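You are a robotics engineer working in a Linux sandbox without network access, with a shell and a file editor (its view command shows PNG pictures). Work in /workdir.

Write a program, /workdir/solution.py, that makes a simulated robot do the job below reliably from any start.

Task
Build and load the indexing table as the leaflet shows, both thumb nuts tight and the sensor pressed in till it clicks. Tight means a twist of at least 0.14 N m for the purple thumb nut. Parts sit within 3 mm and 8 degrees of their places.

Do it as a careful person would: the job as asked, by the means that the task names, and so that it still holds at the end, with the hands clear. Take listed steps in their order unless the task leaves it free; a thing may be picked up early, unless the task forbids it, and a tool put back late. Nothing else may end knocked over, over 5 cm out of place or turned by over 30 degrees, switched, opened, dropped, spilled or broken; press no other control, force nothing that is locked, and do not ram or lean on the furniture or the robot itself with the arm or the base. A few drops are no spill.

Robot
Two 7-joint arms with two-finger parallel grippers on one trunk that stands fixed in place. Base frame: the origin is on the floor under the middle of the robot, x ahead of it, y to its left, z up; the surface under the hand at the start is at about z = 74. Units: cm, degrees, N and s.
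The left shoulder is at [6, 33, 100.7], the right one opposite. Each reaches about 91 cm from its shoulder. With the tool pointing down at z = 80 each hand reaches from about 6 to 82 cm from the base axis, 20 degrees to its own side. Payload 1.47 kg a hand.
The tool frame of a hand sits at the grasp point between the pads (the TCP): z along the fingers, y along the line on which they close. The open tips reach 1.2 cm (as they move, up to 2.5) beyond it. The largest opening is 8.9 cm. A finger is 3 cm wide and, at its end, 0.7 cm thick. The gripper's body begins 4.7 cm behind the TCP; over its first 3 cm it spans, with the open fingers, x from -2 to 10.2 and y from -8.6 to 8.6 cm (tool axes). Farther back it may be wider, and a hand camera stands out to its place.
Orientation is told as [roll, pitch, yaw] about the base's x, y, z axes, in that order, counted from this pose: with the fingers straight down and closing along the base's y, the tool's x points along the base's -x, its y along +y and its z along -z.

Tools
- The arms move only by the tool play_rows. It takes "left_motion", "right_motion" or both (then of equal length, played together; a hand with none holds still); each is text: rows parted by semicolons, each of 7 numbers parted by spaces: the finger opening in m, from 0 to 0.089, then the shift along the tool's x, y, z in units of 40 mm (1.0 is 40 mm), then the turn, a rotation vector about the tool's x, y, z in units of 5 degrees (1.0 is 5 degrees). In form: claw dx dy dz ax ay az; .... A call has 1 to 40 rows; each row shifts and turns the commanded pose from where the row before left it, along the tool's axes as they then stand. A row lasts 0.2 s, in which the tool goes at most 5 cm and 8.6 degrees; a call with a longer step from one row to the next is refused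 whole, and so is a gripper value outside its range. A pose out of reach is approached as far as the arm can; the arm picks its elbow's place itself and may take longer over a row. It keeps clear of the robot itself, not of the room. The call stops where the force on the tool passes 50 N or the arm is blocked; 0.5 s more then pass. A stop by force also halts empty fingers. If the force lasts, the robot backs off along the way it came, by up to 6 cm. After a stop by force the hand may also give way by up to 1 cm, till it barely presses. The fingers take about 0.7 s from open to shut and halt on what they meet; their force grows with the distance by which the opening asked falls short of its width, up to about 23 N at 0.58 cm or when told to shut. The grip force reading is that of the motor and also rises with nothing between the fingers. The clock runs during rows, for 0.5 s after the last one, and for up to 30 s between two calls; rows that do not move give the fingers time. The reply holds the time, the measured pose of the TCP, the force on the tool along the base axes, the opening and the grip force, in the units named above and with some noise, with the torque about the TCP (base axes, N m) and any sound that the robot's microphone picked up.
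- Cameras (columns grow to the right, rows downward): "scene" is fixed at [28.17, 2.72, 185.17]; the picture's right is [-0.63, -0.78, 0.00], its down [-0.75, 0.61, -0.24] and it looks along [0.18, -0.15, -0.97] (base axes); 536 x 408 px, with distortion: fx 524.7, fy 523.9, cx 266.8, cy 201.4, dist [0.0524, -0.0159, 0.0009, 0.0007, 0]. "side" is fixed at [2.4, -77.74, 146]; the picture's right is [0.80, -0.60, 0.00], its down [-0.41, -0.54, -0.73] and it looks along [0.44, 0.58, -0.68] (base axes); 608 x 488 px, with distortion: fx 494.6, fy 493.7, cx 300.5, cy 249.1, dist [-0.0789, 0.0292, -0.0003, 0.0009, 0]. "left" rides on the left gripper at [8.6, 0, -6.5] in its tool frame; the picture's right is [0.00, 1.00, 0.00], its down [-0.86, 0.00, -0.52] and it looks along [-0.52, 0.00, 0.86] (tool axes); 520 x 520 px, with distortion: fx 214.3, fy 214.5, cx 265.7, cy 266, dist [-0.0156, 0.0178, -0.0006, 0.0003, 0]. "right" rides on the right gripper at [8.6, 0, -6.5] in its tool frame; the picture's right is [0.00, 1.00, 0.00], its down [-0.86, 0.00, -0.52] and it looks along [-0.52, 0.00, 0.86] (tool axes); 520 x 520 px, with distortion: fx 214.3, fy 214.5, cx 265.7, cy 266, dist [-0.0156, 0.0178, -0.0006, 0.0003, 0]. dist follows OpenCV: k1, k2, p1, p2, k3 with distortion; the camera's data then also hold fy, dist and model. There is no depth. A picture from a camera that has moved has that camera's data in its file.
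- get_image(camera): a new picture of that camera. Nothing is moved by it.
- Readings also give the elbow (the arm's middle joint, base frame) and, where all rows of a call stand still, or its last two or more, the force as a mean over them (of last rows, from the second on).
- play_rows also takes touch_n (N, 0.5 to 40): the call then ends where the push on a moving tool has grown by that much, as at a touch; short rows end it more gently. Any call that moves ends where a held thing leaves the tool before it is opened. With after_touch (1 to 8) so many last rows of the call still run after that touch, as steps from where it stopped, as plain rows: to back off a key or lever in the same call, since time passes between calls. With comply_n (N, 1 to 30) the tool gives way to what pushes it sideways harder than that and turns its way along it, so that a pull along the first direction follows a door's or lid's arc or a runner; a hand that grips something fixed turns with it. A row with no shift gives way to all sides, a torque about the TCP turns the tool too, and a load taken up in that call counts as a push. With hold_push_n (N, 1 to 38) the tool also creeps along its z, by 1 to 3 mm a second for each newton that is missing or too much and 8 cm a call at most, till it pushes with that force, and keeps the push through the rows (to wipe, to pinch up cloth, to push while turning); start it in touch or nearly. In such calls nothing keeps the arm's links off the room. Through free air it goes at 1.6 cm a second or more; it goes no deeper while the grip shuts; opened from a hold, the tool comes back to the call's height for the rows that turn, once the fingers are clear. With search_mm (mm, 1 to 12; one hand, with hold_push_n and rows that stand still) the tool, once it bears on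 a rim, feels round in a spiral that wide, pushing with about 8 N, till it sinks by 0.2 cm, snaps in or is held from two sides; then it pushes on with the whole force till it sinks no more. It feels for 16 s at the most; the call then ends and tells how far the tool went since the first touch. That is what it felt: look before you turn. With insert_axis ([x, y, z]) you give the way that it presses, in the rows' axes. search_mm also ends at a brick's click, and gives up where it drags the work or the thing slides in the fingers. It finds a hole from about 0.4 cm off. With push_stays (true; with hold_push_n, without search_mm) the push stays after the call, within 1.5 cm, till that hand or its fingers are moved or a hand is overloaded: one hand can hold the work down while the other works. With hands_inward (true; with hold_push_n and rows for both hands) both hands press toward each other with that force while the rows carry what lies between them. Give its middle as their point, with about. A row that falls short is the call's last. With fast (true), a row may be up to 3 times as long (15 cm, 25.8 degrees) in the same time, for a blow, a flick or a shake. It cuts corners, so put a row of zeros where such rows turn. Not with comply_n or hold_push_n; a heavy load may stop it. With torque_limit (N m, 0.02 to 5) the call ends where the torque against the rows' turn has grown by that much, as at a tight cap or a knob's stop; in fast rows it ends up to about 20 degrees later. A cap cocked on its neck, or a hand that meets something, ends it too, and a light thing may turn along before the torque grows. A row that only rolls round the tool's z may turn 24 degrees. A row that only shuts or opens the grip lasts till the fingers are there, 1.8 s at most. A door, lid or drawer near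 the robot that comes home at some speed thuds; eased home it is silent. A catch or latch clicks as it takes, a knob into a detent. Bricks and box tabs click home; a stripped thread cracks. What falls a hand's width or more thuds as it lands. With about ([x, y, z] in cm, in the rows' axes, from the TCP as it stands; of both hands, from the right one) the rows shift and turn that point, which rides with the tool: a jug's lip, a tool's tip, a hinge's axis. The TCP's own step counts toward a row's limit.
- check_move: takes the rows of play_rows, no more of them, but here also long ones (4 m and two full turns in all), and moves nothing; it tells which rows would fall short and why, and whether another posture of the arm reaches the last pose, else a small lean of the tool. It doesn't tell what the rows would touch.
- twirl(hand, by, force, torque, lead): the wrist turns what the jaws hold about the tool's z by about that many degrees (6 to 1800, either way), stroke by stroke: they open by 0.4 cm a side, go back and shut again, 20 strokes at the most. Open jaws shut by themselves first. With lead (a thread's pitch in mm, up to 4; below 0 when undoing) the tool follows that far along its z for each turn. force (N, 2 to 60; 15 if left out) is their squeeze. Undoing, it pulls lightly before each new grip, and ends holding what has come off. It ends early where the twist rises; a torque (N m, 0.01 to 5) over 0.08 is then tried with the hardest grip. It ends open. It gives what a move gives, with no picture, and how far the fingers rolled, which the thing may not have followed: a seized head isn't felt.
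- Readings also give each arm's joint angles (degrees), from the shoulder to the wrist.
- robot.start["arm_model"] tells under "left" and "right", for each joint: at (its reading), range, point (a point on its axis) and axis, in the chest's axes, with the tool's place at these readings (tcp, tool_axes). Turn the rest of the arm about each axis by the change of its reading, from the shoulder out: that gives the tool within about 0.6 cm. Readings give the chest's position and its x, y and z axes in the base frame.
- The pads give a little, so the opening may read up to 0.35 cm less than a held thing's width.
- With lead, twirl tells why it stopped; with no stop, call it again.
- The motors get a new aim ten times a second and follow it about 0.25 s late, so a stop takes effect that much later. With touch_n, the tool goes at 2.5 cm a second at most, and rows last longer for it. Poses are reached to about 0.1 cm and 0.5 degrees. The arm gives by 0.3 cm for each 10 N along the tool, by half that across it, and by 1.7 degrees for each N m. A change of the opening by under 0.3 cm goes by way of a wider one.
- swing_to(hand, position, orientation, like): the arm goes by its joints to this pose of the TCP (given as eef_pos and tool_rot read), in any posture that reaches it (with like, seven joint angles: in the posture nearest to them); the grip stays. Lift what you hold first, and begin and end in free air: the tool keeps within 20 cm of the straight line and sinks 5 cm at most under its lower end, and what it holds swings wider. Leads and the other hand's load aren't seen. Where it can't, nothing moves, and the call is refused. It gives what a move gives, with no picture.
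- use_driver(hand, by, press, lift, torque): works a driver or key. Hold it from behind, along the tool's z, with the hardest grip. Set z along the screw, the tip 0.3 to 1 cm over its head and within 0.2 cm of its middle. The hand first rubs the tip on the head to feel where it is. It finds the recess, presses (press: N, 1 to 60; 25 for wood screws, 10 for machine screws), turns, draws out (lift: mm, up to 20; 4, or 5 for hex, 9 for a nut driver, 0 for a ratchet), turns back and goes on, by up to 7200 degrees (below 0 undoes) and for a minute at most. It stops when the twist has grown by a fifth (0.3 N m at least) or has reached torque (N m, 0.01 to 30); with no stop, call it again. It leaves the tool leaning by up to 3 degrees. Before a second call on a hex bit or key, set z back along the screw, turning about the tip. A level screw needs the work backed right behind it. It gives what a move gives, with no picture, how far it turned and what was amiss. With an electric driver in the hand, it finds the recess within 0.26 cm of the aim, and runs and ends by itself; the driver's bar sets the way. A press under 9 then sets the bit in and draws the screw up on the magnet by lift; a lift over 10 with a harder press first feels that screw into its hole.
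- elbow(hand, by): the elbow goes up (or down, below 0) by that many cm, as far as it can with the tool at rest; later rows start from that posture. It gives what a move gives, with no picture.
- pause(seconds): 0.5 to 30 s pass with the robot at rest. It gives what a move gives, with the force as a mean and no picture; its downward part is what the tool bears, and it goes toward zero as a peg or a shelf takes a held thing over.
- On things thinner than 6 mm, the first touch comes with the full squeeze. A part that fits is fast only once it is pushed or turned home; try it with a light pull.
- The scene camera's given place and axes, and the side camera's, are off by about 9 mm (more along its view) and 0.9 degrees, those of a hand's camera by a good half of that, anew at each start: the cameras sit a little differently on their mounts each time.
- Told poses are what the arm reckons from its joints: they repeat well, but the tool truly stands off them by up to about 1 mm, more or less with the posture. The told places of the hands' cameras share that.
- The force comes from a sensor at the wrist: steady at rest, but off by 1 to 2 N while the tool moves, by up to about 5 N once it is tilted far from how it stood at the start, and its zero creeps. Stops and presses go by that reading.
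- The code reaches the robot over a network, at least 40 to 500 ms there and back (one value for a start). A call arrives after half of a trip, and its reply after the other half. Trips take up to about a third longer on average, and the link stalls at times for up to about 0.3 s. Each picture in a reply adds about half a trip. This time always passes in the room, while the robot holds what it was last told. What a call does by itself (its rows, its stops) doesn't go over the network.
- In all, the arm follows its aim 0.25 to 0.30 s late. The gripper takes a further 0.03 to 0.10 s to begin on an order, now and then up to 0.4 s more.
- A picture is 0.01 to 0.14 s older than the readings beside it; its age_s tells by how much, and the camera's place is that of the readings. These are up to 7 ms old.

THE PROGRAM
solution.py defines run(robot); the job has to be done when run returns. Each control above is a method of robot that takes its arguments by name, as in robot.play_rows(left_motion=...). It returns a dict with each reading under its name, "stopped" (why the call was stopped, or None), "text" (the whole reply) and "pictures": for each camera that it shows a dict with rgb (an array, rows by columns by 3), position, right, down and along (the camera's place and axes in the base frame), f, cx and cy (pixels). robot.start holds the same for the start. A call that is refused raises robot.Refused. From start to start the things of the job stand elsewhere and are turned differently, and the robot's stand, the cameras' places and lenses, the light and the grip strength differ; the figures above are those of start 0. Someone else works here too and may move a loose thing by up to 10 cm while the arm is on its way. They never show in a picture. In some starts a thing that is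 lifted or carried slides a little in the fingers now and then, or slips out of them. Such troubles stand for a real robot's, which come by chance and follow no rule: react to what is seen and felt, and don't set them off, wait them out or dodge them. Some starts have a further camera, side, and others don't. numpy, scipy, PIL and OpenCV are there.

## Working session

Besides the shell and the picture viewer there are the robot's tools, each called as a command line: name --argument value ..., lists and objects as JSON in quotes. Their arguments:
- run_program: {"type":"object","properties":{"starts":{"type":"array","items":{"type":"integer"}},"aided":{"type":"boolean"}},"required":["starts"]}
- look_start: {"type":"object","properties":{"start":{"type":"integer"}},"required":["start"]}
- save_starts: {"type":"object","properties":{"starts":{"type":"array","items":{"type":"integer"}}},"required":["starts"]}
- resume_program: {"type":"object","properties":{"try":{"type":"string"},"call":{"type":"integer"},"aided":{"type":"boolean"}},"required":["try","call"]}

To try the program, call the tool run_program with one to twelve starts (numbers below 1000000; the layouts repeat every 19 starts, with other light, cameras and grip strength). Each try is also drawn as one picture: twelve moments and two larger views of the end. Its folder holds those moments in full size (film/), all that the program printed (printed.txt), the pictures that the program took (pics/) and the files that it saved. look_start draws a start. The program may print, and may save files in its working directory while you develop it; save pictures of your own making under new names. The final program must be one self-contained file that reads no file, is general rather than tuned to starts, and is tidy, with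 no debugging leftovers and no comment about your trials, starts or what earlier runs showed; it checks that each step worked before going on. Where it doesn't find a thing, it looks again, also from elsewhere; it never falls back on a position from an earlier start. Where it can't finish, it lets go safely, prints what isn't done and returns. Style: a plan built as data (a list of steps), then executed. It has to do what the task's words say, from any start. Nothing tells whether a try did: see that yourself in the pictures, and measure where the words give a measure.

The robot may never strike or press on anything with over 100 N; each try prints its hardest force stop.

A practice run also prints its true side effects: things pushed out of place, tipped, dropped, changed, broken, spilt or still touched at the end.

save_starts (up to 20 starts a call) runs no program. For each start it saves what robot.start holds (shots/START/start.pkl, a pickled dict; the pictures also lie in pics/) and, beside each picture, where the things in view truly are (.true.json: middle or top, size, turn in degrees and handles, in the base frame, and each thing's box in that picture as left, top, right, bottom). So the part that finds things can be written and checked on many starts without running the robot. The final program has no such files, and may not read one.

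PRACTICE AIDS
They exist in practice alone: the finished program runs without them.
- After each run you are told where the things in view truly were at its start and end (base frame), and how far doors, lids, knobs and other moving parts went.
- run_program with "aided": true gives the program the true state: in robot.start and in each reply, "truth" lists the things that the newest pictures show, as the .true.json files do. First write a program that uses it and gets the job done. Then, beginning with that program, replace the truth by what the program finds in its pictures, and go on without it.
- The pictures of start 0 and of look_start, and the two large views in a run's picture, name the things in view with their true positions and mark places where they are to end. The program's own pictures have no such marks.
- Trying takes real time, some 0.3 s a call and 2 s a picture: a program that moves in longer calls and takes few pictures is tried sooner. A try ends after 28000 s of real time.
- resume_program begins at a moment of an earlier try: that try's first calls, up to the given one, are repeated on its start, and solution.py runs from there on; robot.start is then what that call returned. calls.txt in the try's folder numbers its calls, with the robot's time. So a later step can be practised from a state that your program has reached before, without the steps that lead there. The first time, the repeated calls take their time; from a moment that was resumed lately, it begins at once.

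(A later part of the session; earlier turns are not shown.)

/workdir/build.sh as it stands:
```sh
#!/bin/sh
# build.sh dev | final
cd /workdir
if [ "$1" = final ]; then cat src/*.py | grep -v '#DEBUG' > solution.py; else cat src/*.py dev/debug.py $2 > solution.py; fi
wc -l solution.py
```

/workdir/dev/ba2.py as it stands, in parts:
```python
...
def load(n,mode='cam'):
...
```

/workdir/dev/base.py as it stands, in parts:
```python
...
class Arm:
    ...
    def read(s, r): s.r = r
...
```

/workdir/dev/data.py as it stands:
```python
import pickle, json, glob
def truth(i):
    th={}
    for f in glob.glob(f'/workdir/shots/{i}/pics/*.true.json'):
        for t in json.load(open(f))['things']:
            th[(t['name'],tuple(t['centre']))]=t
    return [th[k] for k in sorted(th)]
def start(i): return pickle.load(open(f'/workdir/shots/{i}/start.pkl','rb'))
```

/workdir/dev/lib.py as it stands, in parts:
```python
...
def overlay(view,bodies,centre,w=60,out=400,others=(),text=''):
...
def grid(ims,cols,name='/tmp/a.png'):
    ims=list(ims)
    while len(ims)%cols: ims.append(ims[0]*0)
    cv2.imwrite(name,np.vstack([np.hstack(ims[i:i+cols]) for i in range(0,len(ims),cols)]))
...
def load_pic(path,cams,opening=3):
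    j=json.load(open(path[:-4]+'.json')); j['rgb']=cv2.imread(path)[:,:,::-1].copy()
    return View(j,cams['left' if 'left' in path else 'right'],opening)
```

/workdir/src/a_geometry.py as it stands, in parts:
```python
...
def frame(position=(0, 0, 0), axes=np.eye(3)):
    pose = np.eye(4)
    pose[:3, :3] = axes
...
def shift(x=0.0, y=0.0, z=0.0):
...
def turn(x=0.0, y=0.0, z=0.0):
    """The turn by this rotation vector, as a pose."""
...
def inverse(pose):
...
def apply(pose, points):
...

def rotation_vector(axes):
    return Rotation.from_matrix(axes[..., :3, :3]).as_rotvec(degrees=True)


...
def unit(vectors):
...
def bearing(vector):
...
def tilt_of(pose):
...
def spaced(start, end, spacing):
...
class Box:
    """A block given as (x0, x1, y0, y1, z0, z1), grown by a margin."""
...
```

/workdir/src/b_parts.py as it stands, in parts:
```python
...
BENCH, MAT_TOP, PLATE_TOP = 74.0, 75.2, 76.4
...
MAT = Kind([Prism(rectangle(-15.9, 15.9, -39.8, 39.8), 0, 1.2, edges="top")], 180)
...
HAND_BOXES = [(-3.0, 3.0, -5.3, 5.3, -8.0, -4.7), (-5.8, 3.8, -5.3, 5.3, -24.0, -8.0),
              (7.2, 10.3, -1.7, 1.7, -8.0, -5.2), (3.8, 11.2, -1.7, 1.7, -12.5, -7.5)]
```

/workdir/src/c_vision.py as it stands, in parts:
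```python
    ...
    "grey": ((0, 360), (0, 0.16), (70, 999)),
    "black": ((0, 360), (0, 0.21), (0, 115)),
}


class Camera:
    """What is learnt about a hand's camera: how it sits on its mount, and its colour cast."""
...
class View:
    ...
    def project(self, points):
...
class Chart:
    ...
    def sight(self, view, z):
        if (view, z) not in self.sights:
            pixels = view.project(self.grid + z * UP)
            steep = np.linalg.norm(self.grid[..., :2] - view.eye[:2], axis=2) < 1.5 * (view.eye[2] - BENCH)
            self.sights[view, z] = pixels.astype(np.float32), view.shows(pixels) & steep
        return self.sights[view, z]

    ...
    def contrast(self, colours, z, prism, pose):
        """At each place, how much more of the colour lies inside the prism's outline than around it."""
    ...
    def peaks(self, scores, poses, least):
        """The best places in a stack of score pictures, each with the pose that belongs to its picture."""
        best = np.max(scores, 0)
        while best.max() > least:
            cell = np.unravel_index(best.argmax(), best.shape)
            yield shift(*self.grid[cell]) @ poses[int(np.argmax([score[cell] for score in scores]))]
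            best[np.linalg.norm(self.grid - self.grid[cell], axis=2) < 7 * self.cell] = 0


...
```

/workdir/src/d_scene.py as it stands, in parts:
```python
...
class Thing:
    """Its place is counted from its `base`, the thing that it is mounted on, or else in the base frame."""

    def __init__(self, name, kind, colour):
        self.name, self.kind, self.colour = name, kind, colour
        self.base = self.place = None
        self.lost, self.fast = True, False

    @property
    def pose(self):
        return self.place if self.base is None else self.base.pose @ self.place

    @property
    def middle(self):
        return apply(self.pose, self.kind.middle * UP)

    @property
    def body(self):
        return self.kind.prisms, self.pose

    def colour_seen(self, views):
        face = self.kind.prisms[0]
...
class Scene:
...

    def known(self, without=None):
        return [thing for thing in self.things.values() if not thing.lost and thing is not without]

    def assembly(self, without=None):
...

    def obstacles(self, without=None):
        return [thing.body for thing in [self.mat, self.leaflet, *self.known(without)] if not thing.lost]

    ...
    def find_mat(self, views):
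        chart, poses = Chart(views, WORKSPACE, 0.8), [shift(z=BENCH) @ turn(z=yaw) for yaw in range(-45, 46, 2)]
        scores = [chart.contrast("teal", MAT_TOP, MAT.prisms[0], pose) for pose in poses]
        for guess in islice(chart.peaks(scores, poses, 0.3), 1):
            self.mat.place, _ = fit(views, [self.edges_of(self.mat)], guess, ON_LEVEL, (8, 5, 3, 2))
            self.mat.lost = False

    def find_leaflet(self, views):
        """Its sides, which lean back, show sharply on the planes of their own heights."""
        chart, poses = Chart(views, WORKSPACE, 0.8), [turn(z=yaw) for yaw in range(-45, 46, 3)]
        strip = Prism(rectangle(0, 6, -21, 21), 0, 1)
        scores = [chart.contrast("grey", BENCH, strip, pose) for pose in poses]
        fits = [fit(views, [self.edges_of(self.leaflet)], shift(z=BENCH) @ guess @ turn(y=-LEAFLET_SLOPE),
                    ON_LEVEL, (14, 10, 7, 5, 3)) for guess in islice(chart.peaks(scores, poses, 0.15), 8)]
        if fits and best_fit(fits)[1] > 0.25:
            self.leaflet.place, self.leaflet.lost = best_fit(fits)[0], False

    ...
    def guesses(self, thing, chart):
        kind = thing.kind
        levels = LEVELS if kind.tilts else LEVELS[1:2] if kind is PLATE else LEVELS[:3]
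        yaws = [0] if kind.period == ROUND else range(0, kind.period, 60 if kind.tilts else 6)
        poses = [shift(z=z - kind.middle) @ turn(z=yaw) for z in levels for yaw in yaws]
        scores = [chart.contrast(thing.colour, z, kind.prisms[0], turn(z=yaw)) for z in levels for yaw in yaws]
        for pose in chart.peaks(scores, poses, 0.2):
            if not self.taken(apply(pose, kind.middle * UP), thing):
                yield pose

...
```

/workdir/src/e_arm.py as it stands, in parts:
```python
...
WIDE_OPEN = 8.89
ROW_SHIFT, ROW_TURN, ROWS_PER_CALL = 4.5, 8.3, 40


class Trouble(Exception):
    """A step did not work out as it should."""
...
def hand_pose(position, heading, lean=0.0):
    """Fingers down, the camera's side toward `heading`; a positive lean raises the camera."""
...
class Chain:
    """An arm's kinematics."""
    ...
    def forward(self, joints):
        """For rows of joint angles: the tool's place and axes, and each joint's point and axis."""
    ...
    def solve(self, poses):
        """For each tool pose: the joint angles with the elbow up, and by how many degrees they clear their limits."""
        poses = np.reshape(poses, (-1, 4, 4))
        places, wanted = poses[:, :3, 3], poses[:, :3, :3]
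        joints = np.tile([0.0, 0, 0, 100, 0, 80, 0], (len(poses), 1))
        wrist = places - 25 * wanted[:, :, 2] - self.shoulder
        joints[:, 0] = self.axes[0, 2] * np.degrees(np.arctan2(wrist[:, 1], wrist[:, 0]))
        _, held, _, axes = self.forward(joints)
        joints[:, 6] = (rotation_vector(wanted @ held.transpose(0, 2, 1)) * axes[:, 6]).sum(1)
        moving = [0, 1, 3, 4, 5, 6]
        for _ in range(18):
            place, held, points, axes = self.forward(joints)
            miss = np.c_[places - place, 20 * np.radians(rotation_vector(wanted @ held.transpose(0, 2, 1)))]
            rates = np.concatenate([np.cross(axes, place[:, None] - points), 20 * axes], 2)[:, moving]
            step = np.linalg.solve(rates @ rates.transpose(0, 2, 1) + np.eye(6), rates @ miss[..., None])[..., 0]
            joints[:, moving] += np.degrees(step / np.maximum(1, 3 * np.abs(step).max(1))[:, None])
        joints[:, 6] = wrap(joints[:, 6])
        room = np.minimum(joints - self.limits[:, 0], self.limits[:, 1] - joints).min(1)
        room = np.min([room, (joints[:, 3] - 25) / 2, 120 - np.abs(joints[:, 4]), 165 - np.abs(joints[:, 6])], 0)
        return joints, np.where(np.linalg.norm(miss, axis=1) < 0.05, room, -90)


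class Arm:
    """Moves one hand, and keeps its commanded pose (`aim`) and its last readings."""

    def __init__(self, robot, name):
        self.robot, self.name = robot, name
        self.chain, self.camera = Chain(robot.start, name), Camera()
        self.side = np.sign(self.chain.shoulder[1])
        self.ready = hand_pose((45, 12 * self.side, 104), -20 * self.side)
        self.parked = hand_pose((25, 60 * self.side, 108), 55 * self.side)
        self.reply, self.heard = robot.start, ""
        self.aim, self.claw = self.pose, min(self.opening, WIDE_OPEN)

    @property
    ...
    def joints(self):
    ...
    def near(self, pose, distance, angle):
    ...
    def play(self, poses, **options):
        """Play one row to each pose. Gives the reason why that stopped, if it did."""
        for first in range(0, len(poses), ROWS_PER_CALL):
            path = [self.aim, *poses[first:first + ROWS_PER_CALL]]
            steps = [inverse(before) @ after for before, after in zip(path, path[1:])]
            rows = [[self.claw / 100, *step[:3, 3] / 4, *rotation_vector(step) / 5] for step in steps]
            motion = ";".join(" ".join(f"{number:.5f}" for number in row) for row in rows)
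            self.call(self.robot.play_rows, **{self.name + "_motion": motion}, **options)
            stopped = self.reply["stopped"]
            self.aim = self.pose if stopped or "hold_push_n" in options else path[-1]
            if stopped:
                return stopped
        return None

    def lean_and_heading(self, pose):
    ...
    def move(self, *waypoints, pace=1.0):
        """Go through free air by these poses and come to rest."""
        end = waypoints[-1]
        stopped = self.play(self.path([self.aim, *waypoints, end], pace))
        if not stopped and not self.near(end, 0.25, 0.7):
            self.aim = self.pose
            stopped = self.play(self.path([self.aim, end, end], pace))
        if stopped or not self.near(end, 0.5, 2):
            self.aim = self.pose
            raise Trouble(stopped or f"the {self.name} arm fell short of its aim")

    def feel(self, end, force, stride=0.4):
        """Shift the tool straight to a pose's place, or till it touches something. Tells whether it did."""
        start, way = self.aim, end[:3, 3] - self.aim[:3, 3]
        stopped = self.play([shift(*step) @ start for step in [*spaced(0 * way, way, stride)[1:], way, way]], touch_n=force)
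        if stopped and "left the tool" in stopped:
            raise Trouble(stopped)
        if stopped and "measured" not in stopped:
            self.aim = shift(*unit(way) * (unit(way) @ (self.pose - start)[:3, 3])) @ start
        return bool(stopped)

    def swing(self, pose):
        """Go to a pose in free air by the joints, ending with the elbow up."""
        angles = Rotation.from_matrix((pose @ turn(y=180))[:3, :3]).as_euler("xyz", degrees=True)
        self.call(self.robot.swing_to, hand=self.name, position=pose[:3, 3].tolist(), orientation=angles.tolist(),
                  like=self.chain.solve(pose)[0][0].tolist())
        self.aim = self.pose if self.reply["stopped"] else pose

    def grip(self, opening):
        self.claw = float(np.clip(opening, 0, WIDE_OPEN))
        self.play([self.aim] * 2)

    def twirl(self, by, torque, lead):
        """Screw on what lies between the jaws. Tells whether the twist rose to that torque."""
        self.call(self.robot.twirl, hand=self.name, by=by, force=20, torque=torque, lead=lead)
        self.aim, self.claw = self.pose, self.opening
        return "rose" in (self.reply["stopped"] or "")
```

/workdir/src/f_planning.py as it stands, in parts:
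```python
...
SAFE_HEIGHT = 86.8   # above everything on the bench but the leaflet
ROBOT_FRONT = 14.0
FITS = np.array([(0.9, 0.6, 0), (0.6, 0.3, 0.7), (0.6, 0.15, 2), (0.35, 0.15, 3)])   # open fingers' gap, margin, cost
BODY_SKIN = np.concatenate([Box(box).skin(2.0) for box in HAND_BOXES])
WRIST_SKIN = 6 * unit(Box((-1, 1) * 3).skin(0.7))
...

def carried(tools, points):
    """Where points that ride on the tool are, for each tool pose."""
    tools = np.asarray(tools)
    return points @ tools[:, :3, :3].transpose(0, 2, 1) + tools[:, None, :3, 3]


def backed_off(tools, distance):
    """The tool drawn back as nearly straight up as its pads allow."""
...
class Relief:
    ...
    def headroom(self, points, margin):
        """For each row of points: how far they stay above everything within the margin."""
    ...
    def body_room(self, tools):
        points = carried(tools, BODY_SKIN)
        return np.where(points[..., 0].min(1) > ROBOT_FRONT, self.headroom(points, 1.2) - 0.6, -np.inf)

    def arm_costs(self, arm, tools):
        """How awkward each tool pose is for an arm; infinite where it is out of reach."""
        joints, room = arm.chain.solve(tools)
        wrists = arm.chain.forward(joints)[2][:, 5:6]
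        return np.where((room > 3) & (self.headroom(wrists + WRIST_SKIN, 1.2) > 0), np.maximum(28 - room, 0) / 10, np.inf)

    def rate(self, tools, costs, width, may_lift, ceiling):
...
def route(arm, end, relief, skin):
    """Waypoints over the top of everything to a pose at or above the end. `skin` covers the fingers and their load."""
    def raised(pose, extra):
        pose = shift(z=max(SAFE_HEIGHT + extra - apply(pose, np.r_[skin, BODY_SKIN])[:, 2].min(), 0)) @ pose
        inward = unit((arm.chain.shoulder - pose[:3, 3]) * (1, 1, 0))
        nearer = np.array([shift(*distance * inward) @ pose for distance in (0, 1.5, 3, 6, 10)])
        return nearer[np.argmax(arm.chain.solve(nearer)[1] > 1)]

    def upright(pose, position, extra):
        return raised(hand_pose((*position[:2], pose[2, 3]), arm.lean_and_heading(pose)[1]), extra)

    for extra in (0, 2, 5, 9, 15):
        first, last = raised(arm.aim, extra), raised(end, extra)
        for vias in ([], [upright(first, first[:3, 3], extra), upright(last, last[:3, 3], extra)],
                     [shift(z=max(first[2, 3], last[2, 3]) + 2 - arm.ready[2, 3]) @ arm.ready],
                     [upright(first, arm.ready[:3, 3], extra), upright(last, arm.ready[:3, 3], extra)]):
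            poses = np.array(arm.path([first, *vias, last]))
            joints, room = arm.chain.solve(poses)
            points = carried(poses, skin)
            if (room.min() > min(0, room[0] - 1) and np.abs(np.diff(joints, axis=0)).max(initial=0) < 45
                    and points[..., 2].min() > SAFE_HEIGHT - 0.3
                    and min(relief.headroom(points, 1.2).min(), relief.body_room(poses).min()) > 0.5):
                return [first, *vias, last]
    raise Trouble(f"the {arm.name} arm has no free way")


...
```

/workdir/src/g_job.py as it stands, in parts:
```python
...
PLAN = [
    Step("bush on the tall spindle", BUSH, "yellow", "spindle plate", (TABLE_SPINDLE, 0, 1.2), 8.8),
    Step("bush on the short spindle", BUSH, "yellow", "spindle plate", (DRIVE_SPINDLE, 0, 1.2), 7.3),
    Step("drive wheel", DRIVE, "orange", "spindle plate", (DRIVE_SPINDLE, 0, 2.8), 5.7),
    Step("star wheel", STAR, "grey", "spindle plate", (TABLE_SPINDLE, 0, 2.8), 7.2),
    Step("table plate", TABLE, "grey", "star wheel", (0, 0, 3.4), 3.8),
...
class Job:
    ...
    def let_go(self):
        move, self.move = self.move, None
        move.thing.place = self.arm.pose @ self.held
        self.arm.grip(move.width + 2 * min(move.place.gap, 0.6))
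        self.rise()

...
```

```bash
cd /workdir; ls runs/015_start19/pics | sed -n '1,6p;220,226p'; ls runs/015_start19; cat >> dev/lib.py <<'E'
class Run:
    """the pictures of a try, numbered from 1 as in the log"""
    def __init__(s,name):
        s.dir='/workdir/runs/'+name; s.meta=pickle.load(open(s.dir+'/pics.pkl','rb'))
        s.files=sorted(f for f in glob.glob(s.dir+'/pics/*.png'))
        s.files=s.files[len(s.files)-len(s.meta):]
    def cams(s,n):
        cams={}
        for k,(c,g) in s.meta[max(n-1,min(15,len(s.meta)-1))]['cams'].items(): cams[k]=Camera(); cams[k].correction,cams[k].gain=c,g
        return cams
    def view(s,n,cams=None): return load_pic(s.files[n-1],cams or s.cams(n),s.meta[n-1]['opening'])
    def scene(s,n):
        sc=Scene([Thing(st.name,st.kind,st.colour) for st in PLAN]); m=s.meta[n-1]['things']
        for t in [*sc.things.values(),sc.mat,sc.leaflet]:
            p,t.lost,b=m[t.name]; t.base=b and sc.things[b]; t.place=p if not b else inverse(m[b][0])@p
        return sc
def hsv(v): return cv2.cvtColor(v.smooth*np.float32(v.camera.gain),cv2.COLOR_RGB2HSV)
E
cd dev; python - <<'E'
from lib import *
r=Run('015_start19'); print(len(r.files),len(r.meta),r.files[107])
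sc=r.scene(111); t=sc.things['black slug']; ims=[]
for n in (108,109,110,111):
    v=r.view(n); ims.append(overlay(v,[],t.middle,50,300))
    x,y=v.project(t.middle).astype(int); print(v.camera.gain); print(hsv(v)[y-12:y+13:6,x-12:x+13:6].round(2).reshape(5,-1))
grid(ims,4)
E
```

```text
000_left.json
000_left.png
000_right.json
000_right.png
000_scene.json
000_scene.png
385_right.png
390_right.json
390_right.png
392_right.json
392_right.png
394_right.json
394_right.png
calls.txt
film
film.png
log.txt
pics
pics.pkl
printed.txt
solution.py
143 143 /workdir/runs/015_start19/pics/392_right.png
[0.98 1.   0.97]
[[ 40.2    0.37 127.97  38.85   0.37  85.88  38.04   0.4   64.82  37.97   0.39  67.73  38.54   0.39  94.55]
 [ 38.38   0.4   56.88  38.62   0.33  48.22  38.03   0.33  48.45  47.64   0.23  40.78  38.42   0.36  63.64]
 [ 40.77   0.31  72.59 143.32   0.02  52.87  95.99   0.04  39.12  85.02   0.07  34.04  38.83   0.36  55.1 ]
 [ 40.76   0.33 105.79 151.25   0.03  45.94 152.     0.03  39.24  95.47   0.08  33.4   38.28   0.36  48.31]
 [ 40.48   0.35 129.77  52.63   0.07  41.17 123.76   0.03  42.73  46.15   0.16  35.14  40.49   0.38  97.28]]
[0.98 1.   0.97]
[[ 38.41   0.34 109.5   38.71   0.34  98.55  38.03   0.37  63.69  35.64   0.43  50.34  38.25   0.38  97.79]
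 [ 40.48   0.34 117.47  44.13   0.18  33.    45.24   0.22  31.22  42.13   0.29  29.92  38.05   0.38  55.3 ]
 [ 40.34   0.29 118.5  118.88   0.02  59.42  91.97   0.06  43.38  67.83   0.08  34.68  39.86   0.31  81.02]
 [ 40.23   0.31  78.41 162.36   0.03  59.65 157.25   0.04  61.25  44.28   0.18  61.42  39.45   0.37 113.91]
 [ 39.26   0.32 168.85  39.93   0.31 163.12  40.39   0.28 108.02  40.61   0.34 113.87  39.66   0.36 153.57]]
[0.98 1.   0.97]
[[ 39.49   0.33 129.1   38.82   0.35  65.63  41.83   0.43  32.85  37.23   0.48  33.99  38.52   0.4   79.32]
 [ 40.68   0.3   48.85  66.58   0.08  36.42  41.68   0.32  32.36  38.76   0.45  31.85  38.46   0.53  31.7 ]
 [ 84.09   0.06  37.44 113.02   0.04  55.8  140.6    0.03 100.41  38.38   0.36  30.89  38.35   0.47  31.67]
 [124.17   0.04  68.56 148.36   0.03  97.4  148.68   0.03  49.37  97.79   0.04  36.64  40.34   0.32  41.86]
 [128.12   0.11  39.9   97.78   0.02  42.26  97.78   0.04  33.55  39.59   0.26  76.    40.15   0.27 154.49]]
[0.98 1.   0.97]
[[37.03  0.42 29.72 37.39  0.48 30.03 35.44  0.45 29.32 38.31  0.44 28.53 38.21  0.42 30.01]
 [38.23  0.45 30.   37.45  0.44 30.54 38.45  0.43 29.89 36.71  0.42 29.7  41.59  0.4  28.98]
 [39.96  0.46 29.65 39.35  0.43 30.09 37.66  0.43 29.02 41.68  0.43 28.4  40.39  0.44 28.47]
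 [39.9   0.41 30.44 37.43  0.43 30.6  37.62  0.44 31.   36.72  0.44 30.37 38.14  0.38 30.91]
 [98.46  0.06 48.76 55.51  0.1  34.21 44.31  0.14 29.83 67.14  0.07 35.2  73.75  0.03 41.52]]
```

View /tmp/a.png

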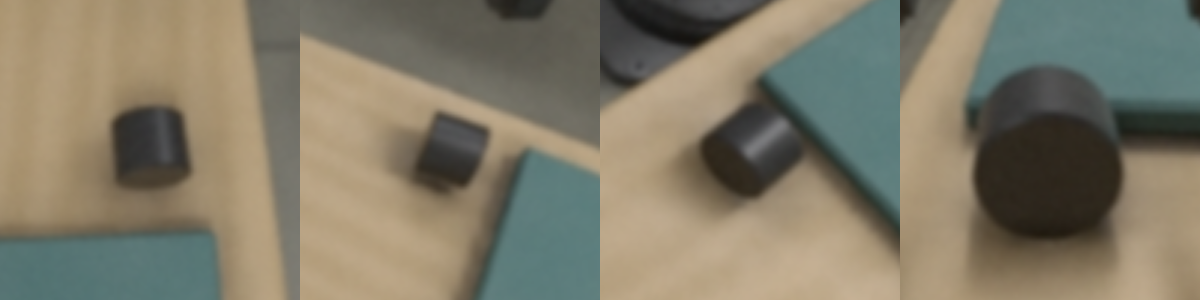

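```bash
cd /workdir; cat > dev/x1.py <<'E'

def run(robot):
    job = Job(robot); L, R = job.arms
    L.swing(L.parked); R.swing(R.ready)
    out = []
    rng = np.random.default_rng(0)
    while len(out) < 420:
        p = hand_pose((rng.uniform(16, 55), rng.uniform(-55, 50), rng.uniform(77, 108)), rng.uniform(-180, 180), rng.choice([0, 0, 25, -25, 50]))
        poses = np.array(R.path([R.aim, p]))
        if R.chain.solve(poses)[1].min() < 3 or len(poses) > 40: continue
        path = [R.aim, *poses]
        steps = [inverse(before) @ after for before, after in zip(path, path[1:])]
        rows = [[.05, *step[:3, 3] / 4, *rotation_vector(step) / 5] for step in steps]
        rep = robot.check_move(right_motion=";".join(" ".join(f"{n:.5f}" for n in row) for row in rows))
        out.append((poses, {k: v for k, v in rep.items() if k not in ("pictures", "truth")}))
    pickle.dump(out, open("checks.pkl", "wb"))
E
./build.sh dev dev/x1.py
```

```text
1665 solution.py
```

run_program --starts '[5]' --aided true

```text
start 5: the program ran to its end; ended at 144 s after 422 calls; force stops 0; side effects: none; picture: runs/016_start5/film.png
truly, at the start (base frame, cm): spindle plate middle [49.1, 0.0, 80.2], turned 97.0 degrees; brass bush middle [40.4, 27.2, 76.0], turned 4.0 degrees; brass bush middle [34.8, -10.4, 76.0], turned 8.0 degrees; orange drive wheel middle [52.4, 35.7, 77.4], turned -144.0 degrees; white star wheel middle [32.8, 39.0, 77.3], turned 12.0 degrees; round table plate middle [47.9, -34.4, 76.5], turned 18.0 degrees; blue nest cup middle [29.0, -2.0, 76.3], turned 179.0 degrees; blue nest cup middle [34.5, -36.6, 76.3], turned -107.0 degrees; blue nest cup middle [25.3, -24.8, 76.3], turned -3.0 degrees; blue nest cup middle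 [26.7, -15.3, 76.3], turned 85.0 degrees; red test slug middle [30.6, -27.4, 76.4], turned -117.0 degrees; black test slug middle [37.8, -20.1, 76.4], turned -103.0 degrees; yellow test slug middle [34.1, -1.5, 76.4], turned -167.0 degrees; purple thumb nut middle [28.6, -7.4, 75.9], turned 40.0 degrees; purple thumb nut middle [30.9, 27.7, 75.9], turned 86.0 degrees; green-headed sensor middle [43.2, -17.8, 79.8], turned 53.0 degrees
truly, at the end (base frame, cm): spindle plate middle [49.1, 0.0, 80.2], turned 97.0 degrees; brass bush middle [40.4, 27.2, 76.0], turned 4.0 degrees; brass bush middle [34.8, -10.4, 76.0], turned 8.0 degrees; orange drive wheel middle [52.4, 35.7, 77.4], turned -144.0 degrees; white star wheel middle [32.8, 39.0, 77.3], turned 12.0 degrees; round table plate middle [47.9, -34.4, 76.5], turned 18.0 degrees; blue nest cup middle [29.0, -2.0, 76.3], turned 179.0 degrees; blue nest cup middle [34.5, -36.6, 76.3], turned -107.0 degrees; blue nest cup middle [25.3, -24.8, 76.3], turned -3.0 degrees; blue nest cup middle [26.7, -15.3, 76.3], turned 85.0 degrees; red test slug middle [30.6, -27.4, 76.4], turned -117.0 degrees; black test slug middle [37.8, -20.1, 76.4], turned -103.0 degrees; yellow test slug middle [34.1, -1.5, 76.4], turned -167.0 degrees; purple thumb nut middle [28.6, -7.4, 75.9], turned 40.0 degrees; purple thumb nut middle [30.9, 27.7, 75.9], turned 86.0 degrees; green-headed sensor middle [43.2, -17.8, 79.8], turned 53.0 degrees
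```

```bash
cd /workdir/dev; python - <<'E'
from lib import *
import data
O=pickle.load(open('/workdir/runs/016_start5/checks.pkl','rb'))
print(O[0][1])
ch=Chain(data.start(5),'right')
from collections import Counter
import re
print(Counter(re.sub(r'[-\d.]+','#',o[1]['text'])[:150] for o in O).most_common(3))
n=0
for p,r in O:
    if 'short' in r['text'] and 'none' not in r['text']:
        j,room=ch.solve(p[-1]); n+=1
        if n<30: print(p[-1][:3,3],round(bearing(p[-1][:3,0])),round(180-tilt_of(p[-1])),'wrist',ch.forward(j)[2][0,5],room,r['text'][:230].replace('\n',' '))
print(n)
E
```

```text
{'stopped': None, 'text': 'every row is in reach', 'every row is in reach': ''}
[('every row is in reach', 397), ('right hand would fall short: row #, # (row #: the arm would meet the other arm; short by # cm and # degrees; no clear posture reaches the last pose fr', 6), ('right hand would fall short: row #, #, #, # (row #: the arm would meet the other arm; short by # cm and # degrees; no clear posture reaches the last p', 4)]
[17.58 21.86 96.05] -170 50 wrist [ 34.18  18.88 115.59] [19.29] right hand would fall short: row 27, 28 (row 27: the arm would meet the other arm; short by 0.3 cm and 1.0 degrees; no clear posture reaches the last pose from here)
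[16.62 24.58 92.9 ] 154 25 wrist [  7.56  21.67 116.89] [27.56] right hand would fall short: row 15, 16, 17, 18, 19, 20, 21 (row 15: the arm would meet the other arm; short by 0.4 cm and 1.0 degrees; no clear posture reaches the last pose from here)
[18.58 33.34 79.07] -56 0 wrist [ 17.16  25.88 103.74] [21.44] right hand would fall short: row 12, 13, 14, 15 (row 12: the arm would meet the other arm; short by 1.1 cm and 1.0 degrees; no clear posture reaches the last pose from here)
[18.45 21.22 79.72] -38 0 wrist [ 16.76  13.82 104.4 ] [41.2] right hand would fall short: row 12, 13 (row 12: the arm would meet the other arm; short by 0.8 cm and 1.0 degrees; no clear posture reaches the last pose from here; it does with the tool turned by [12.0, -9.0, 0.0] degrees about 
[17.57 19.71 94.64] 117 25 wrist [ 17.65   4.65 115.61] [48.7] right hand would fall short: row 15, 16 (row 15: the arm would meet the other arm; short by 1.3 cm and 3.0 degrees; no clear posture reaches the last pose from here; it does with the tool turned by [10.0, 27.0, 9.0] degrees about 
[22.46 29.75 77.7 ] -45 25 wrist [ 14.42  29.9  102.23] [11.02] right hand would fall short: row 11, 12, 13, 14 (row 11: the arm would meet the other arm; short by 4.5 cm and 6.0 degrees; no clear posture reaches the last pose from here; it does with the tool turned by [21.0, 21.0, 0.0] degree
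[23.12 27.12 85.42] 24 50 wrist [ 10.69  14.49 104.2 ] [41.64] right hand would fall short: row 11, 12, 13 (row 11: the arm would meet the other arm; short by 3.8 cm and 4.0 degrees; no clear posture reaches the last pose from here; it does with the tool turned by [18.0, 8.0, 23.0] degrees ab
[19.26 14.09 99.21] -46 25 wrist [ 11.31  14.35 123.78] [31.79] right hand would fall short: row 12 (row 12: the arm would meet the other arm; short by 0.5 cm and 1.0 degrees; no clear posture reaches the last pose from here; it does with the tool turned by [1.0, 14.0, -4.0] degrees about the 
[21.52 29.1  84.56] -158 0 wrist [ 19.68  21.73 109.24] [27.52] right hand would fall short: row 20, 21, 22 (row 20: the arm would meet the other arm; short by 2.1 cm and 8.0 degrees; no clear posture reaches the last pose from here; it does with the tool turned by [6.0, 14.0, 0.0] degrees abo
[16.38 27.3  88.9 ] -142 25 wrist [ 22.91  26.84 113.88] [10.67] right hand would fall short: row 21, 22, 23, 24, 25, 26, 27 (row 21: the arm would meet the other arm; short by 0.7 cm and 3.0 degrees; no clear posture reaches the last pose from here)
[21.31 28.42 81.7 ] -58 0 wrist [ 19.48  21.05 106.37] [29.45] right hand would fall short: row 13 (row 13: the arm would meet the other arm; short by 1.7 cm and 3.0 degrees; no clear posture reaches the last pose from here; it does with the tool turned by [3.0, 15.0, 0.0] degrees about the b
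[ 17.38  23.01 101.49] 167 0 wrist [ 15.87  15.57 126.17] [29.92] right hand would fall short: row 16, 17, 18, 19 (row 16: the arm would meet the other arm; short by 2.5 cm and 8.0 degrees; no clear posture reaches the last pose from here)
[ 16.12 -46.83  98.05] -102 50 wrist [ 13.03 -29.51 116.94] [8.96] right hand would fall short: row 21 (row 21: the arm would meet the robot's body; short by 2.0 cm and 6.0 degrees; another posture of the arm reaches the last pose)
[ 16.84 -31.62  83.45] 141 25 wrist [ 18.31 -36.11 108.83] [3.26] right hand would fall short: row 18, 19 (row 18: the arm would meet the robot's body; short by 0.6 cm and 2.0 degrees; no clear posture reaches the last pose from here; it does with the tool turned by [-21.0, 17.0, 13.0] degrees a
[17.71 26.47 86.97] 163 50 wrist [ 31.27  15.69 106.11] [30.94] right hand would fall short: row 24, 25 (row 24: the arm would meet the other arm; short by 1.3 cm and 4.0 degrees; no clear posture reaches the last pose from here; it does with the tool turned by [-3.0, 12.0, 8.0] degrees about 
[21.73 30.51 97.95] -178 25 wrist [ 11.54  22.59 120.31] [23.22] right hand would fall short: row 18, 19, 20, 21, 22, 23, 24 (row 18: the arm would meet the other arm; short by 1.8 cm and 6.0 degrees; no clear posture reaches the last pose from here)
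[19.13 27.23 94.73] -152 0 wrist [ 17.52  19.81 119.4 ] [27.26] right hand would fall short: row 19, 20, 21, 22, 23, 24 (row 19: the arm would meet the other arm; short by 2.1 cm and 8.0 degrees; no clear posture reaches the last pose from here)
[ 17.21 -34.08  94.92] -83 0 wrist [  9.65 -33.34 119.6 ] [11.31] right hand would fall short: row 12, 13, 14 (row 12: the arm would meet the robot's body; short by 0.6 cm and 2.0 degrees; no clear posture reaches the last pose from here; it does with the tool turned by [-4.0, 30.0, 0.0] degrees
[ 18.25  17.49 106.83] 57 0 wrist [ 16.46  10.11 131.5 ] [32.77] right hand would fall short: row 10, 11 (row 10: the arm would meet the other arm; short by 1.0 cm and 1.0 degrees; no clear posture reaches the last pose from here; it does with the tool turned by [8.0, 13.0, 0.0] degrees about t
[26.84 37.65 78.81] 53 25 wrist [21.02 22.15 98.62] [27.27] right hand would fall short: row 14, 15 (row 14: the arm would meet the other arm; short by 2.2 cm and 2.0 degrees; no clear posture reaches the last pose from here; it does with the tool turned by [8.0, 11.0, 6.0] degrees about t
[22.35 11.7  83.18] -29 50 wrist [  6.95  15.01 103.64] [22.84] right hand would fall short: row 11, 12, 13, 14 (row 11: the arm would meet the other arm; short by 1.9 cm and 3.0 degrees; no clear posture reaches the last pose from here; it does with the tool turned by [8.0, -5.0, 11.0] degree
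[20.25  4.22 82.69] -74 50 wrist [ 13.97  17.24 104.08] [3.1] right hand would fall short: row 17, 18, 19 (row 17: the arm would meet the other arm; short by 0.9 cm and 3.0 degrees; no clear posture reaches the last pose from here; it does with the tool turned by [-3.0, 9.0, -11.0] degrees a
[20.57 26.98 93.18] 39 0 wrist [ 18.78  19.6  117.85] [28.03] right hand would fall short: row 11, 12, 13 (row 11: the arm would meet the other arm; short by 3.9 cm and 2.0 degrees; no clear posture reaches the last pose from here; it does with the tool turned by [3.0, 30.0, 0.0] degrees abo
23
```

```bash
cd /workdir/dev; python - <<'E'
from lib import *
import data,re
O=pickle.load(open('/workdir/runs/016_start5/checks.pkl','rb'))
ch=Chain(data.start(5),'right'); oth=ch.shoulder*(1,-1,1)
def d(p):
    j,room=ch.solve(p); P=ch.forward(j)[2][0]; sk=apply(p,BODY_SKIN)
    return np.array([np.linalg.norm((P[5]-oth)[:2]),np.linalg.norm((sk-oth)[:,:2],axis=1).min(),np.linalg.norm((sk-ch.shoulder)[:,:2],axis=1).min(),sk[:,0].min(),p[2,3]])
for p,r in O:
    m=re.search(r'\(row (\d+)',r['text'])
    if m: print(d(p[int(m[1])-1]),'body' in r['text'],end=';')
r=Run('015_start24'); j=np.array([[53.,38.,28.9,82.,-19.3,65.3,-18.8]]); pl,ax,P,_=ch.forward(j); print(pl,P[0],d(frame(pl[0],ax[0])))
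for i in range(19): print(i,[ (t['name'][:9],t['centre'][:2]) for t in data.truth(i) if t['centre'][0]<29])
E
```

```text
[32.   13.5  51.38 15.04 96.22] False;[25.19 11.89 43.27 11.65 95.99] False;[18.71  9.19 56.06 13.97 82.11] False;[22.33 11.6  49.01 10.87 79.94] False;[31.83 11.89 38.52 13.61 95.01] False;[15.56  6.62 55.36 11.62 81.18] False;[21.57  9.36 44.5   2.43 86.43] False;[19.74  7.77 43.82  5.02 99.26] False;[22.57 10.04 53.91 13.07 86.85] False;[26.74 13.25 49.46 14.3  92.58] False;[18.34  8.42 54.61 13.9  81.88] False;[ 25.87  10.14  46.63  11.09 101.85] False;[62.59 57.35  7.66 12.2  98.21] True;[69.74 58.12  7.79 11.43 84.13] True;[31.32 11.3  54.04 15.27 87.39] False;[24.05 10.76 47.6  13.69 99.42] False;[26.06 12.53 49.72 12.96 96.57] False;[65.58 59.76  8.97 13.64 96.03] True;[ 25.53  14.08  44.58  10.93 106.79] False;[18.81  8.94 57.08 13.55 79.  ] False;[23.29 10.55 40.92  4.8  85.93] False;[21.45 13.03 36.59 10.79 84.57] False;[20.75 10.99 52.19 14.06 93.76] False;[[23.26 27.01 88.34]] [[  6.01 -32.99 100.71]
 [  6.01 -32.99 100.71]
 [ 16.86 -18.58 123.8 ]
 [ 17.01 -14.15 120.97]
 [ 22.56  19.61 113.06]
 [ 22.56  19.61 113.06]
 [ 23.24  27.11 103.32]] [20.03 11.66 54.83 17.18 88.34]
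0 []
1 [('blue nest', [24.1, -51.8]), ('blue nest', [28.2, -28.3]), ('brass bus', [25.9, -16.6]), ('green-hea', [26.1, -33.8]), ('yellow te', [22.3, -41.3])]
2 [('purple th', [28.2, -18.5])]
3 []
4 []
5 [('blue nest', [25.3, -24.8]), ('blue nest', [26.7, -15.3]), ('purple th', [28.6, -7.4])]
6 [('black tes', [23.3, -40.8]), ('blue nest', [26.4, -20.4]), ('blue nest', [26.7, -58.9])]
7 []
8 []
9 [('black tes', [22.9, -21.3]), ('brass bus', [25.6, -9.7])]
10 []
11 [('black tes', [27.3, -48.4]), ('blue nest', [24.3, -16.2]), ('blue nest', [27.0, -30.6]), ('red test ', [23.8, -23.6]), ('white sta', [28.9, 26.6]), ('yellow te', [24.3, 6.3])]
12 []
13 [('black tes', [28.9, -27.8])]
14 []
15 [('black tes', [23.7, -0.8]), ('blue nest', [25.8, -24.7]), ('blue nest', [25.9, -46.0]), ('brass bus', [24.5, 15.7]), ('white sta', [26.2, 23.6])]
16 [('yellow te', [28.6, -18.0])]
17 [('purple th', [28.8, 25.0]), ('red test ', [27.6, -30.5])]
18 []
```

```bash
cd /workdir; cp -r src old/src_v1; python - <<'E'
def edit(p,*pairs):
    s=open(p).read()
    for a,b in pairs:
        assert s.count(a)==1,(p,a,s.count(a))
        s=s.replace(a,b)
    open(p,'w').write(s)
open('dev/ed.py','w').write('''def edit(p,*pairs):
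    p='/workdir/'+p; s=open(p).read()
    for a,b in pairs:
        assert s.count(a)==1,(p,a,s.count(a))
        s=s.replace(a,b)
    open(p,'w').write(s)
''')
edit('src/c_vision.py',
('''    "black": ((0, 360), (0, 0.21), (0, 115)),
''','''    "black": ((0, 360), (0, 0.21), (0, 115)),
    "umber": ((15, 110), (0, 0.62), (0, 44)),   # black that mirrors the bench
    "dark": ((100, 200), (0, 1), (0, 26)),   # black that mirrors the mat
'''),
("pixels.astype(np.float32), view.shows","np.float16(pixels), view.shows"),
('''        """The best places in a stack of score pictures, each with the pose that belongs to its picture."""
        best = np.max(scores, 0)
''','''        """The best places in a series of score pictures, each with the pose that belongs to its picture."""
        best, which = np.float32(0), 0
        for index, score in enumerate(scores):
            best, which = np.maximum(score, best), np.where(score > best, index, which)
'''),
("poses[int(np.argmax([score[cell] for score in scores]))]","poses[which[cell]]"))
edit('src/d_scene.py',
('scores = [chart.contrast("teal", MAT_TOP, MAT.prisms[0], pose) for pose in poses]','scores = (chart.contrast("teal", MAT_TOP, MAT.prisms[0], pose) for pose in poses)'),
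('scores = [chart.contrast("grey", BENCH, strip, pose) for pose in poses]','scores = (chart.contrast("grey", BENCH, strip, pose) for pose in poses)'),
('scores = [chart.contrast(thing.colour, z, kind.prisms[0], turn(z=yaw)) for z in levels for yaw in yaws]','scores = (chart.contrast(thing.colour, z, kind.prisms[0], turn(z=yaw)) for z in levels for yaw in yaws)'),
("self.lost, self.fast = True, False","self.lost, self.finished = True, False"),
('''    def known(self, without=None):
        return [thing for thing in self.things.values() if not thing.lost and thing is not without]
''','''    def known(self, *without):
        return [thing for thing in self.things.values() if not thing.lost and thing not in without]
'''),
('''    def obstacles(self, without=None):
        return [thing.body for thing in [self.mat, self.leaflet, *self.known(without)] if not thing.lost]''','''    def obstacles(self, *without):
        return [thing.body for thing in [self.mat, self.leaflet, *self.known(*without)] if not thing.lost]'''))
edit('src/a_geometry.py',
('''def rotation_vector(axes):''','''def carried(poses, points):
    """Where points that ride on a body are, for each of its poses."""
    return points @ poses[:, :3, :3].transpose(0, 2, 1) + poses[:, None, :3, 3]


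def rotation_vector(axes):'''))
edit('src/f_planning.py',
('''def carried(tools, points):
    """Where points that ride on the tool are, for each tool pose."""
    tools = np.asarray(tools)
    return points @ tools[:, :3, :3].transpose(0, 2, 1) + tools[:, None, :3, 3]


''',''),
("ROBOT_FRONT = 14.0\n",""),
('''        points = carried(tools, BODY_SKIN)
        return np.where(points[..., 0].min(1) > ROBOT_FRONT, self.headroom(points, 1.2) - 0.6, -np.inf)
''','''        return self.headroom(carried(tools, BODY_SKIN), 1.2) - 0.6
'''),
('''        return np.where((room > 3) & (self.headroom(wrists + WRIST_SKIN, 1.2) > 0), np.maximum(28 - room, 0) / 10, np.inf)
''','''        free = (room > 3) & (self.headroom(wrists + WRIST_SKIN, 1.2) > 0)
        return np.where(free, np.maximum(28 - room, 0) / 10 + 1.2 * arm.mishaps_near(tools), np.inf)
'''),
("raised(arm.aim, extra)","raised(arm.pose, extra)"))
edit('src/b_parts.py',
('''(3.8, 11.2, -1.7, 1.7, -12.5, -7.5)]
''','''(3.8, 11.2, -1.7, 1.7, -12.5, -7.5)]
HAND_CORNERS = np.concatenate([Box(box).corners for box in HAND_BOXES])
'''))
edit('src/e_arm.py',
('''ROW_SHIFT, ROW_TURN, ROWS_PER_CALL = 4.5, 8.3, 40
''','''ROW_SHIFT, ROW_TURN, ROWS_PER_CALL = 4.5, 8.3, 40
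CHEST_FRONT = 11.0
'''),
('''        room = np.min([room, (joints[:, 3] - 25) / 2, 120 - np.abs(joints[:, 4]), 165 - np.abs(joints[:, 6])], 0)
        return joints, np.where(np.linalg.norm(miss, axis=1) < 0.05, room, -90)
''','''        room = np.min([room, (joints[:, 3] - 25) / 2, 120 - np.abs(joints[:, 4]), 165 - np.abs(joints[:, 6]),
                       6 * self.clearance(carried(poses, HAND_CORNERS)[..., :2], points[:, 5:6, :2])], 0)
        return joints, np.where(np.linalg.norm(miss, axis=1) < 0.05, room, -90)

    def clearance(self, hands, wrists):
        """How many cm hand and wrist have to spare, seen from above, before the robot's chest and shoulders."""
        own, other = self.shoulder[:2], self.shoulder[:2] * (1, -1)
        gaps = [np.linalg.norm(points - shoulder, axis=2).min(1) - least
                for points, shoulder, least in ((hands, own, 10.5), (hands, other, 16), (wrists, other, 23))]
        return np.min([*gaps, hands[..., 0].min(1) - CHEST_FRONT], 0)
'''),
('''"""Moves one hand, and keeps its commanded pose (`aim`) and its last readings."""''','''"""Moves one hand and keeps its last readings, its latest `goal` and the goals that ended in `mishaps`."""'''),
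('''        self.aim, self.claw = self.pose, min(self.opening, WIDE_OPEN)
''','''        self.goal, self.mishaps, self.claw = self.pose, [], min(self.opening, WIDE_OPEN)
'''),
('''    @property
    def twist(self):
        """The torque on the tool about its own axis."""
        return self.reply[self.name + "_torque"] @ self.pose[:3, 2]

''','''    def mishaps_near(self, tools):
        return sum(np.linalg.norm(carried(tools, HAND_CORNERS) - apply(goal, HAND_CORNERS), axis=2).max(1) < 8
                   for goal in self.mishaps)

'''),
("path = [self.aim, *poses","path = [self.pose, *poses"),
('''            stopped = self.reply["stopped"]
            self.aim = self.pose if stopped or "hold_push_n" in options else path[-1]
            if stopped:
                return stopped
        return None
''','''            stopped = self.reply["stopped"] or ""
            if "left the tool" in stopped:
                raise Trouble("a part slipped out of the fingers")
            if stopped:
                return stopped
        return ""
'''),
('''        end = waypoints[-1]
        stopped = self.play(self.path([self.aim, *waypoints, end], pace))
        if not stopped and not self.near(end, 0.25, 0.7):
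            self.aim = self.pose
            stopped = self.play(self.path([self.aim, end, end], pace))
        if stopped or not self.near(end, 0.5, 2):
            self.aim = self.pose
            raise''','''        end = self.goal = waypoints[-1]
        stopped = self.play(self.path([self.pose, *waypoints, end], pace))
        if not stopped and not self.near(end, 0.25, 0.7):
            stopped = self.play(self.path([self.pose, end, end], pace))
        if stopped or not self.near(end, 0.5, 2):
            raise'''),
('''        start, way = self.aim, end[:3, 3] - self.aim[:3, 3]
        stopped = self.play([shift(*step) @ start for step in [*spaced(0 * way, way, stride)[1:], way, way]], touch_n=force)
        if stopped and "left the tool" in stopped:
            raise Trouble(stopped)
        if stopped and "measured" not in stopped:
            self.aim = shift(*unit(way) * (unit(way) @ (self.pose - start)[:3, 3])) @ start
        return bool(stopped)
''','''        start, self.goal = self.pose, end
        way = (end - start)[:3, 3]
        return bool(self.play([shift(*step) @ start for step in [*spaced(0 * way, way, stride)[1:], way, way]], touch_n=force))
'''),
('''                  like=self.chain.solve(pose)[0][0].tolist())
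        self.aim = self.pose if self.reply["stopped"] else pose
''','''                  like=self.chain.solve(pose)[0][0].tolist())
'''),
("self.play([self.aim] * 2)","self.play([self.pose] * 2)"),
("self.aim, self.claw = self.pose, self.opening","self.claw = self.opening"))
s=open('src/g_job.py').read().replace('arm.aim','arm.pose'); open('src/g_job.py','w').write(s)
s=open('dev/debug.py').read().replace('arm.aim','arm.pose'); open('dev/debug.py','w').write(s)
E
grep -n "aim" src/*.py | grep -v "its aim"
```

```text
(no output)
```

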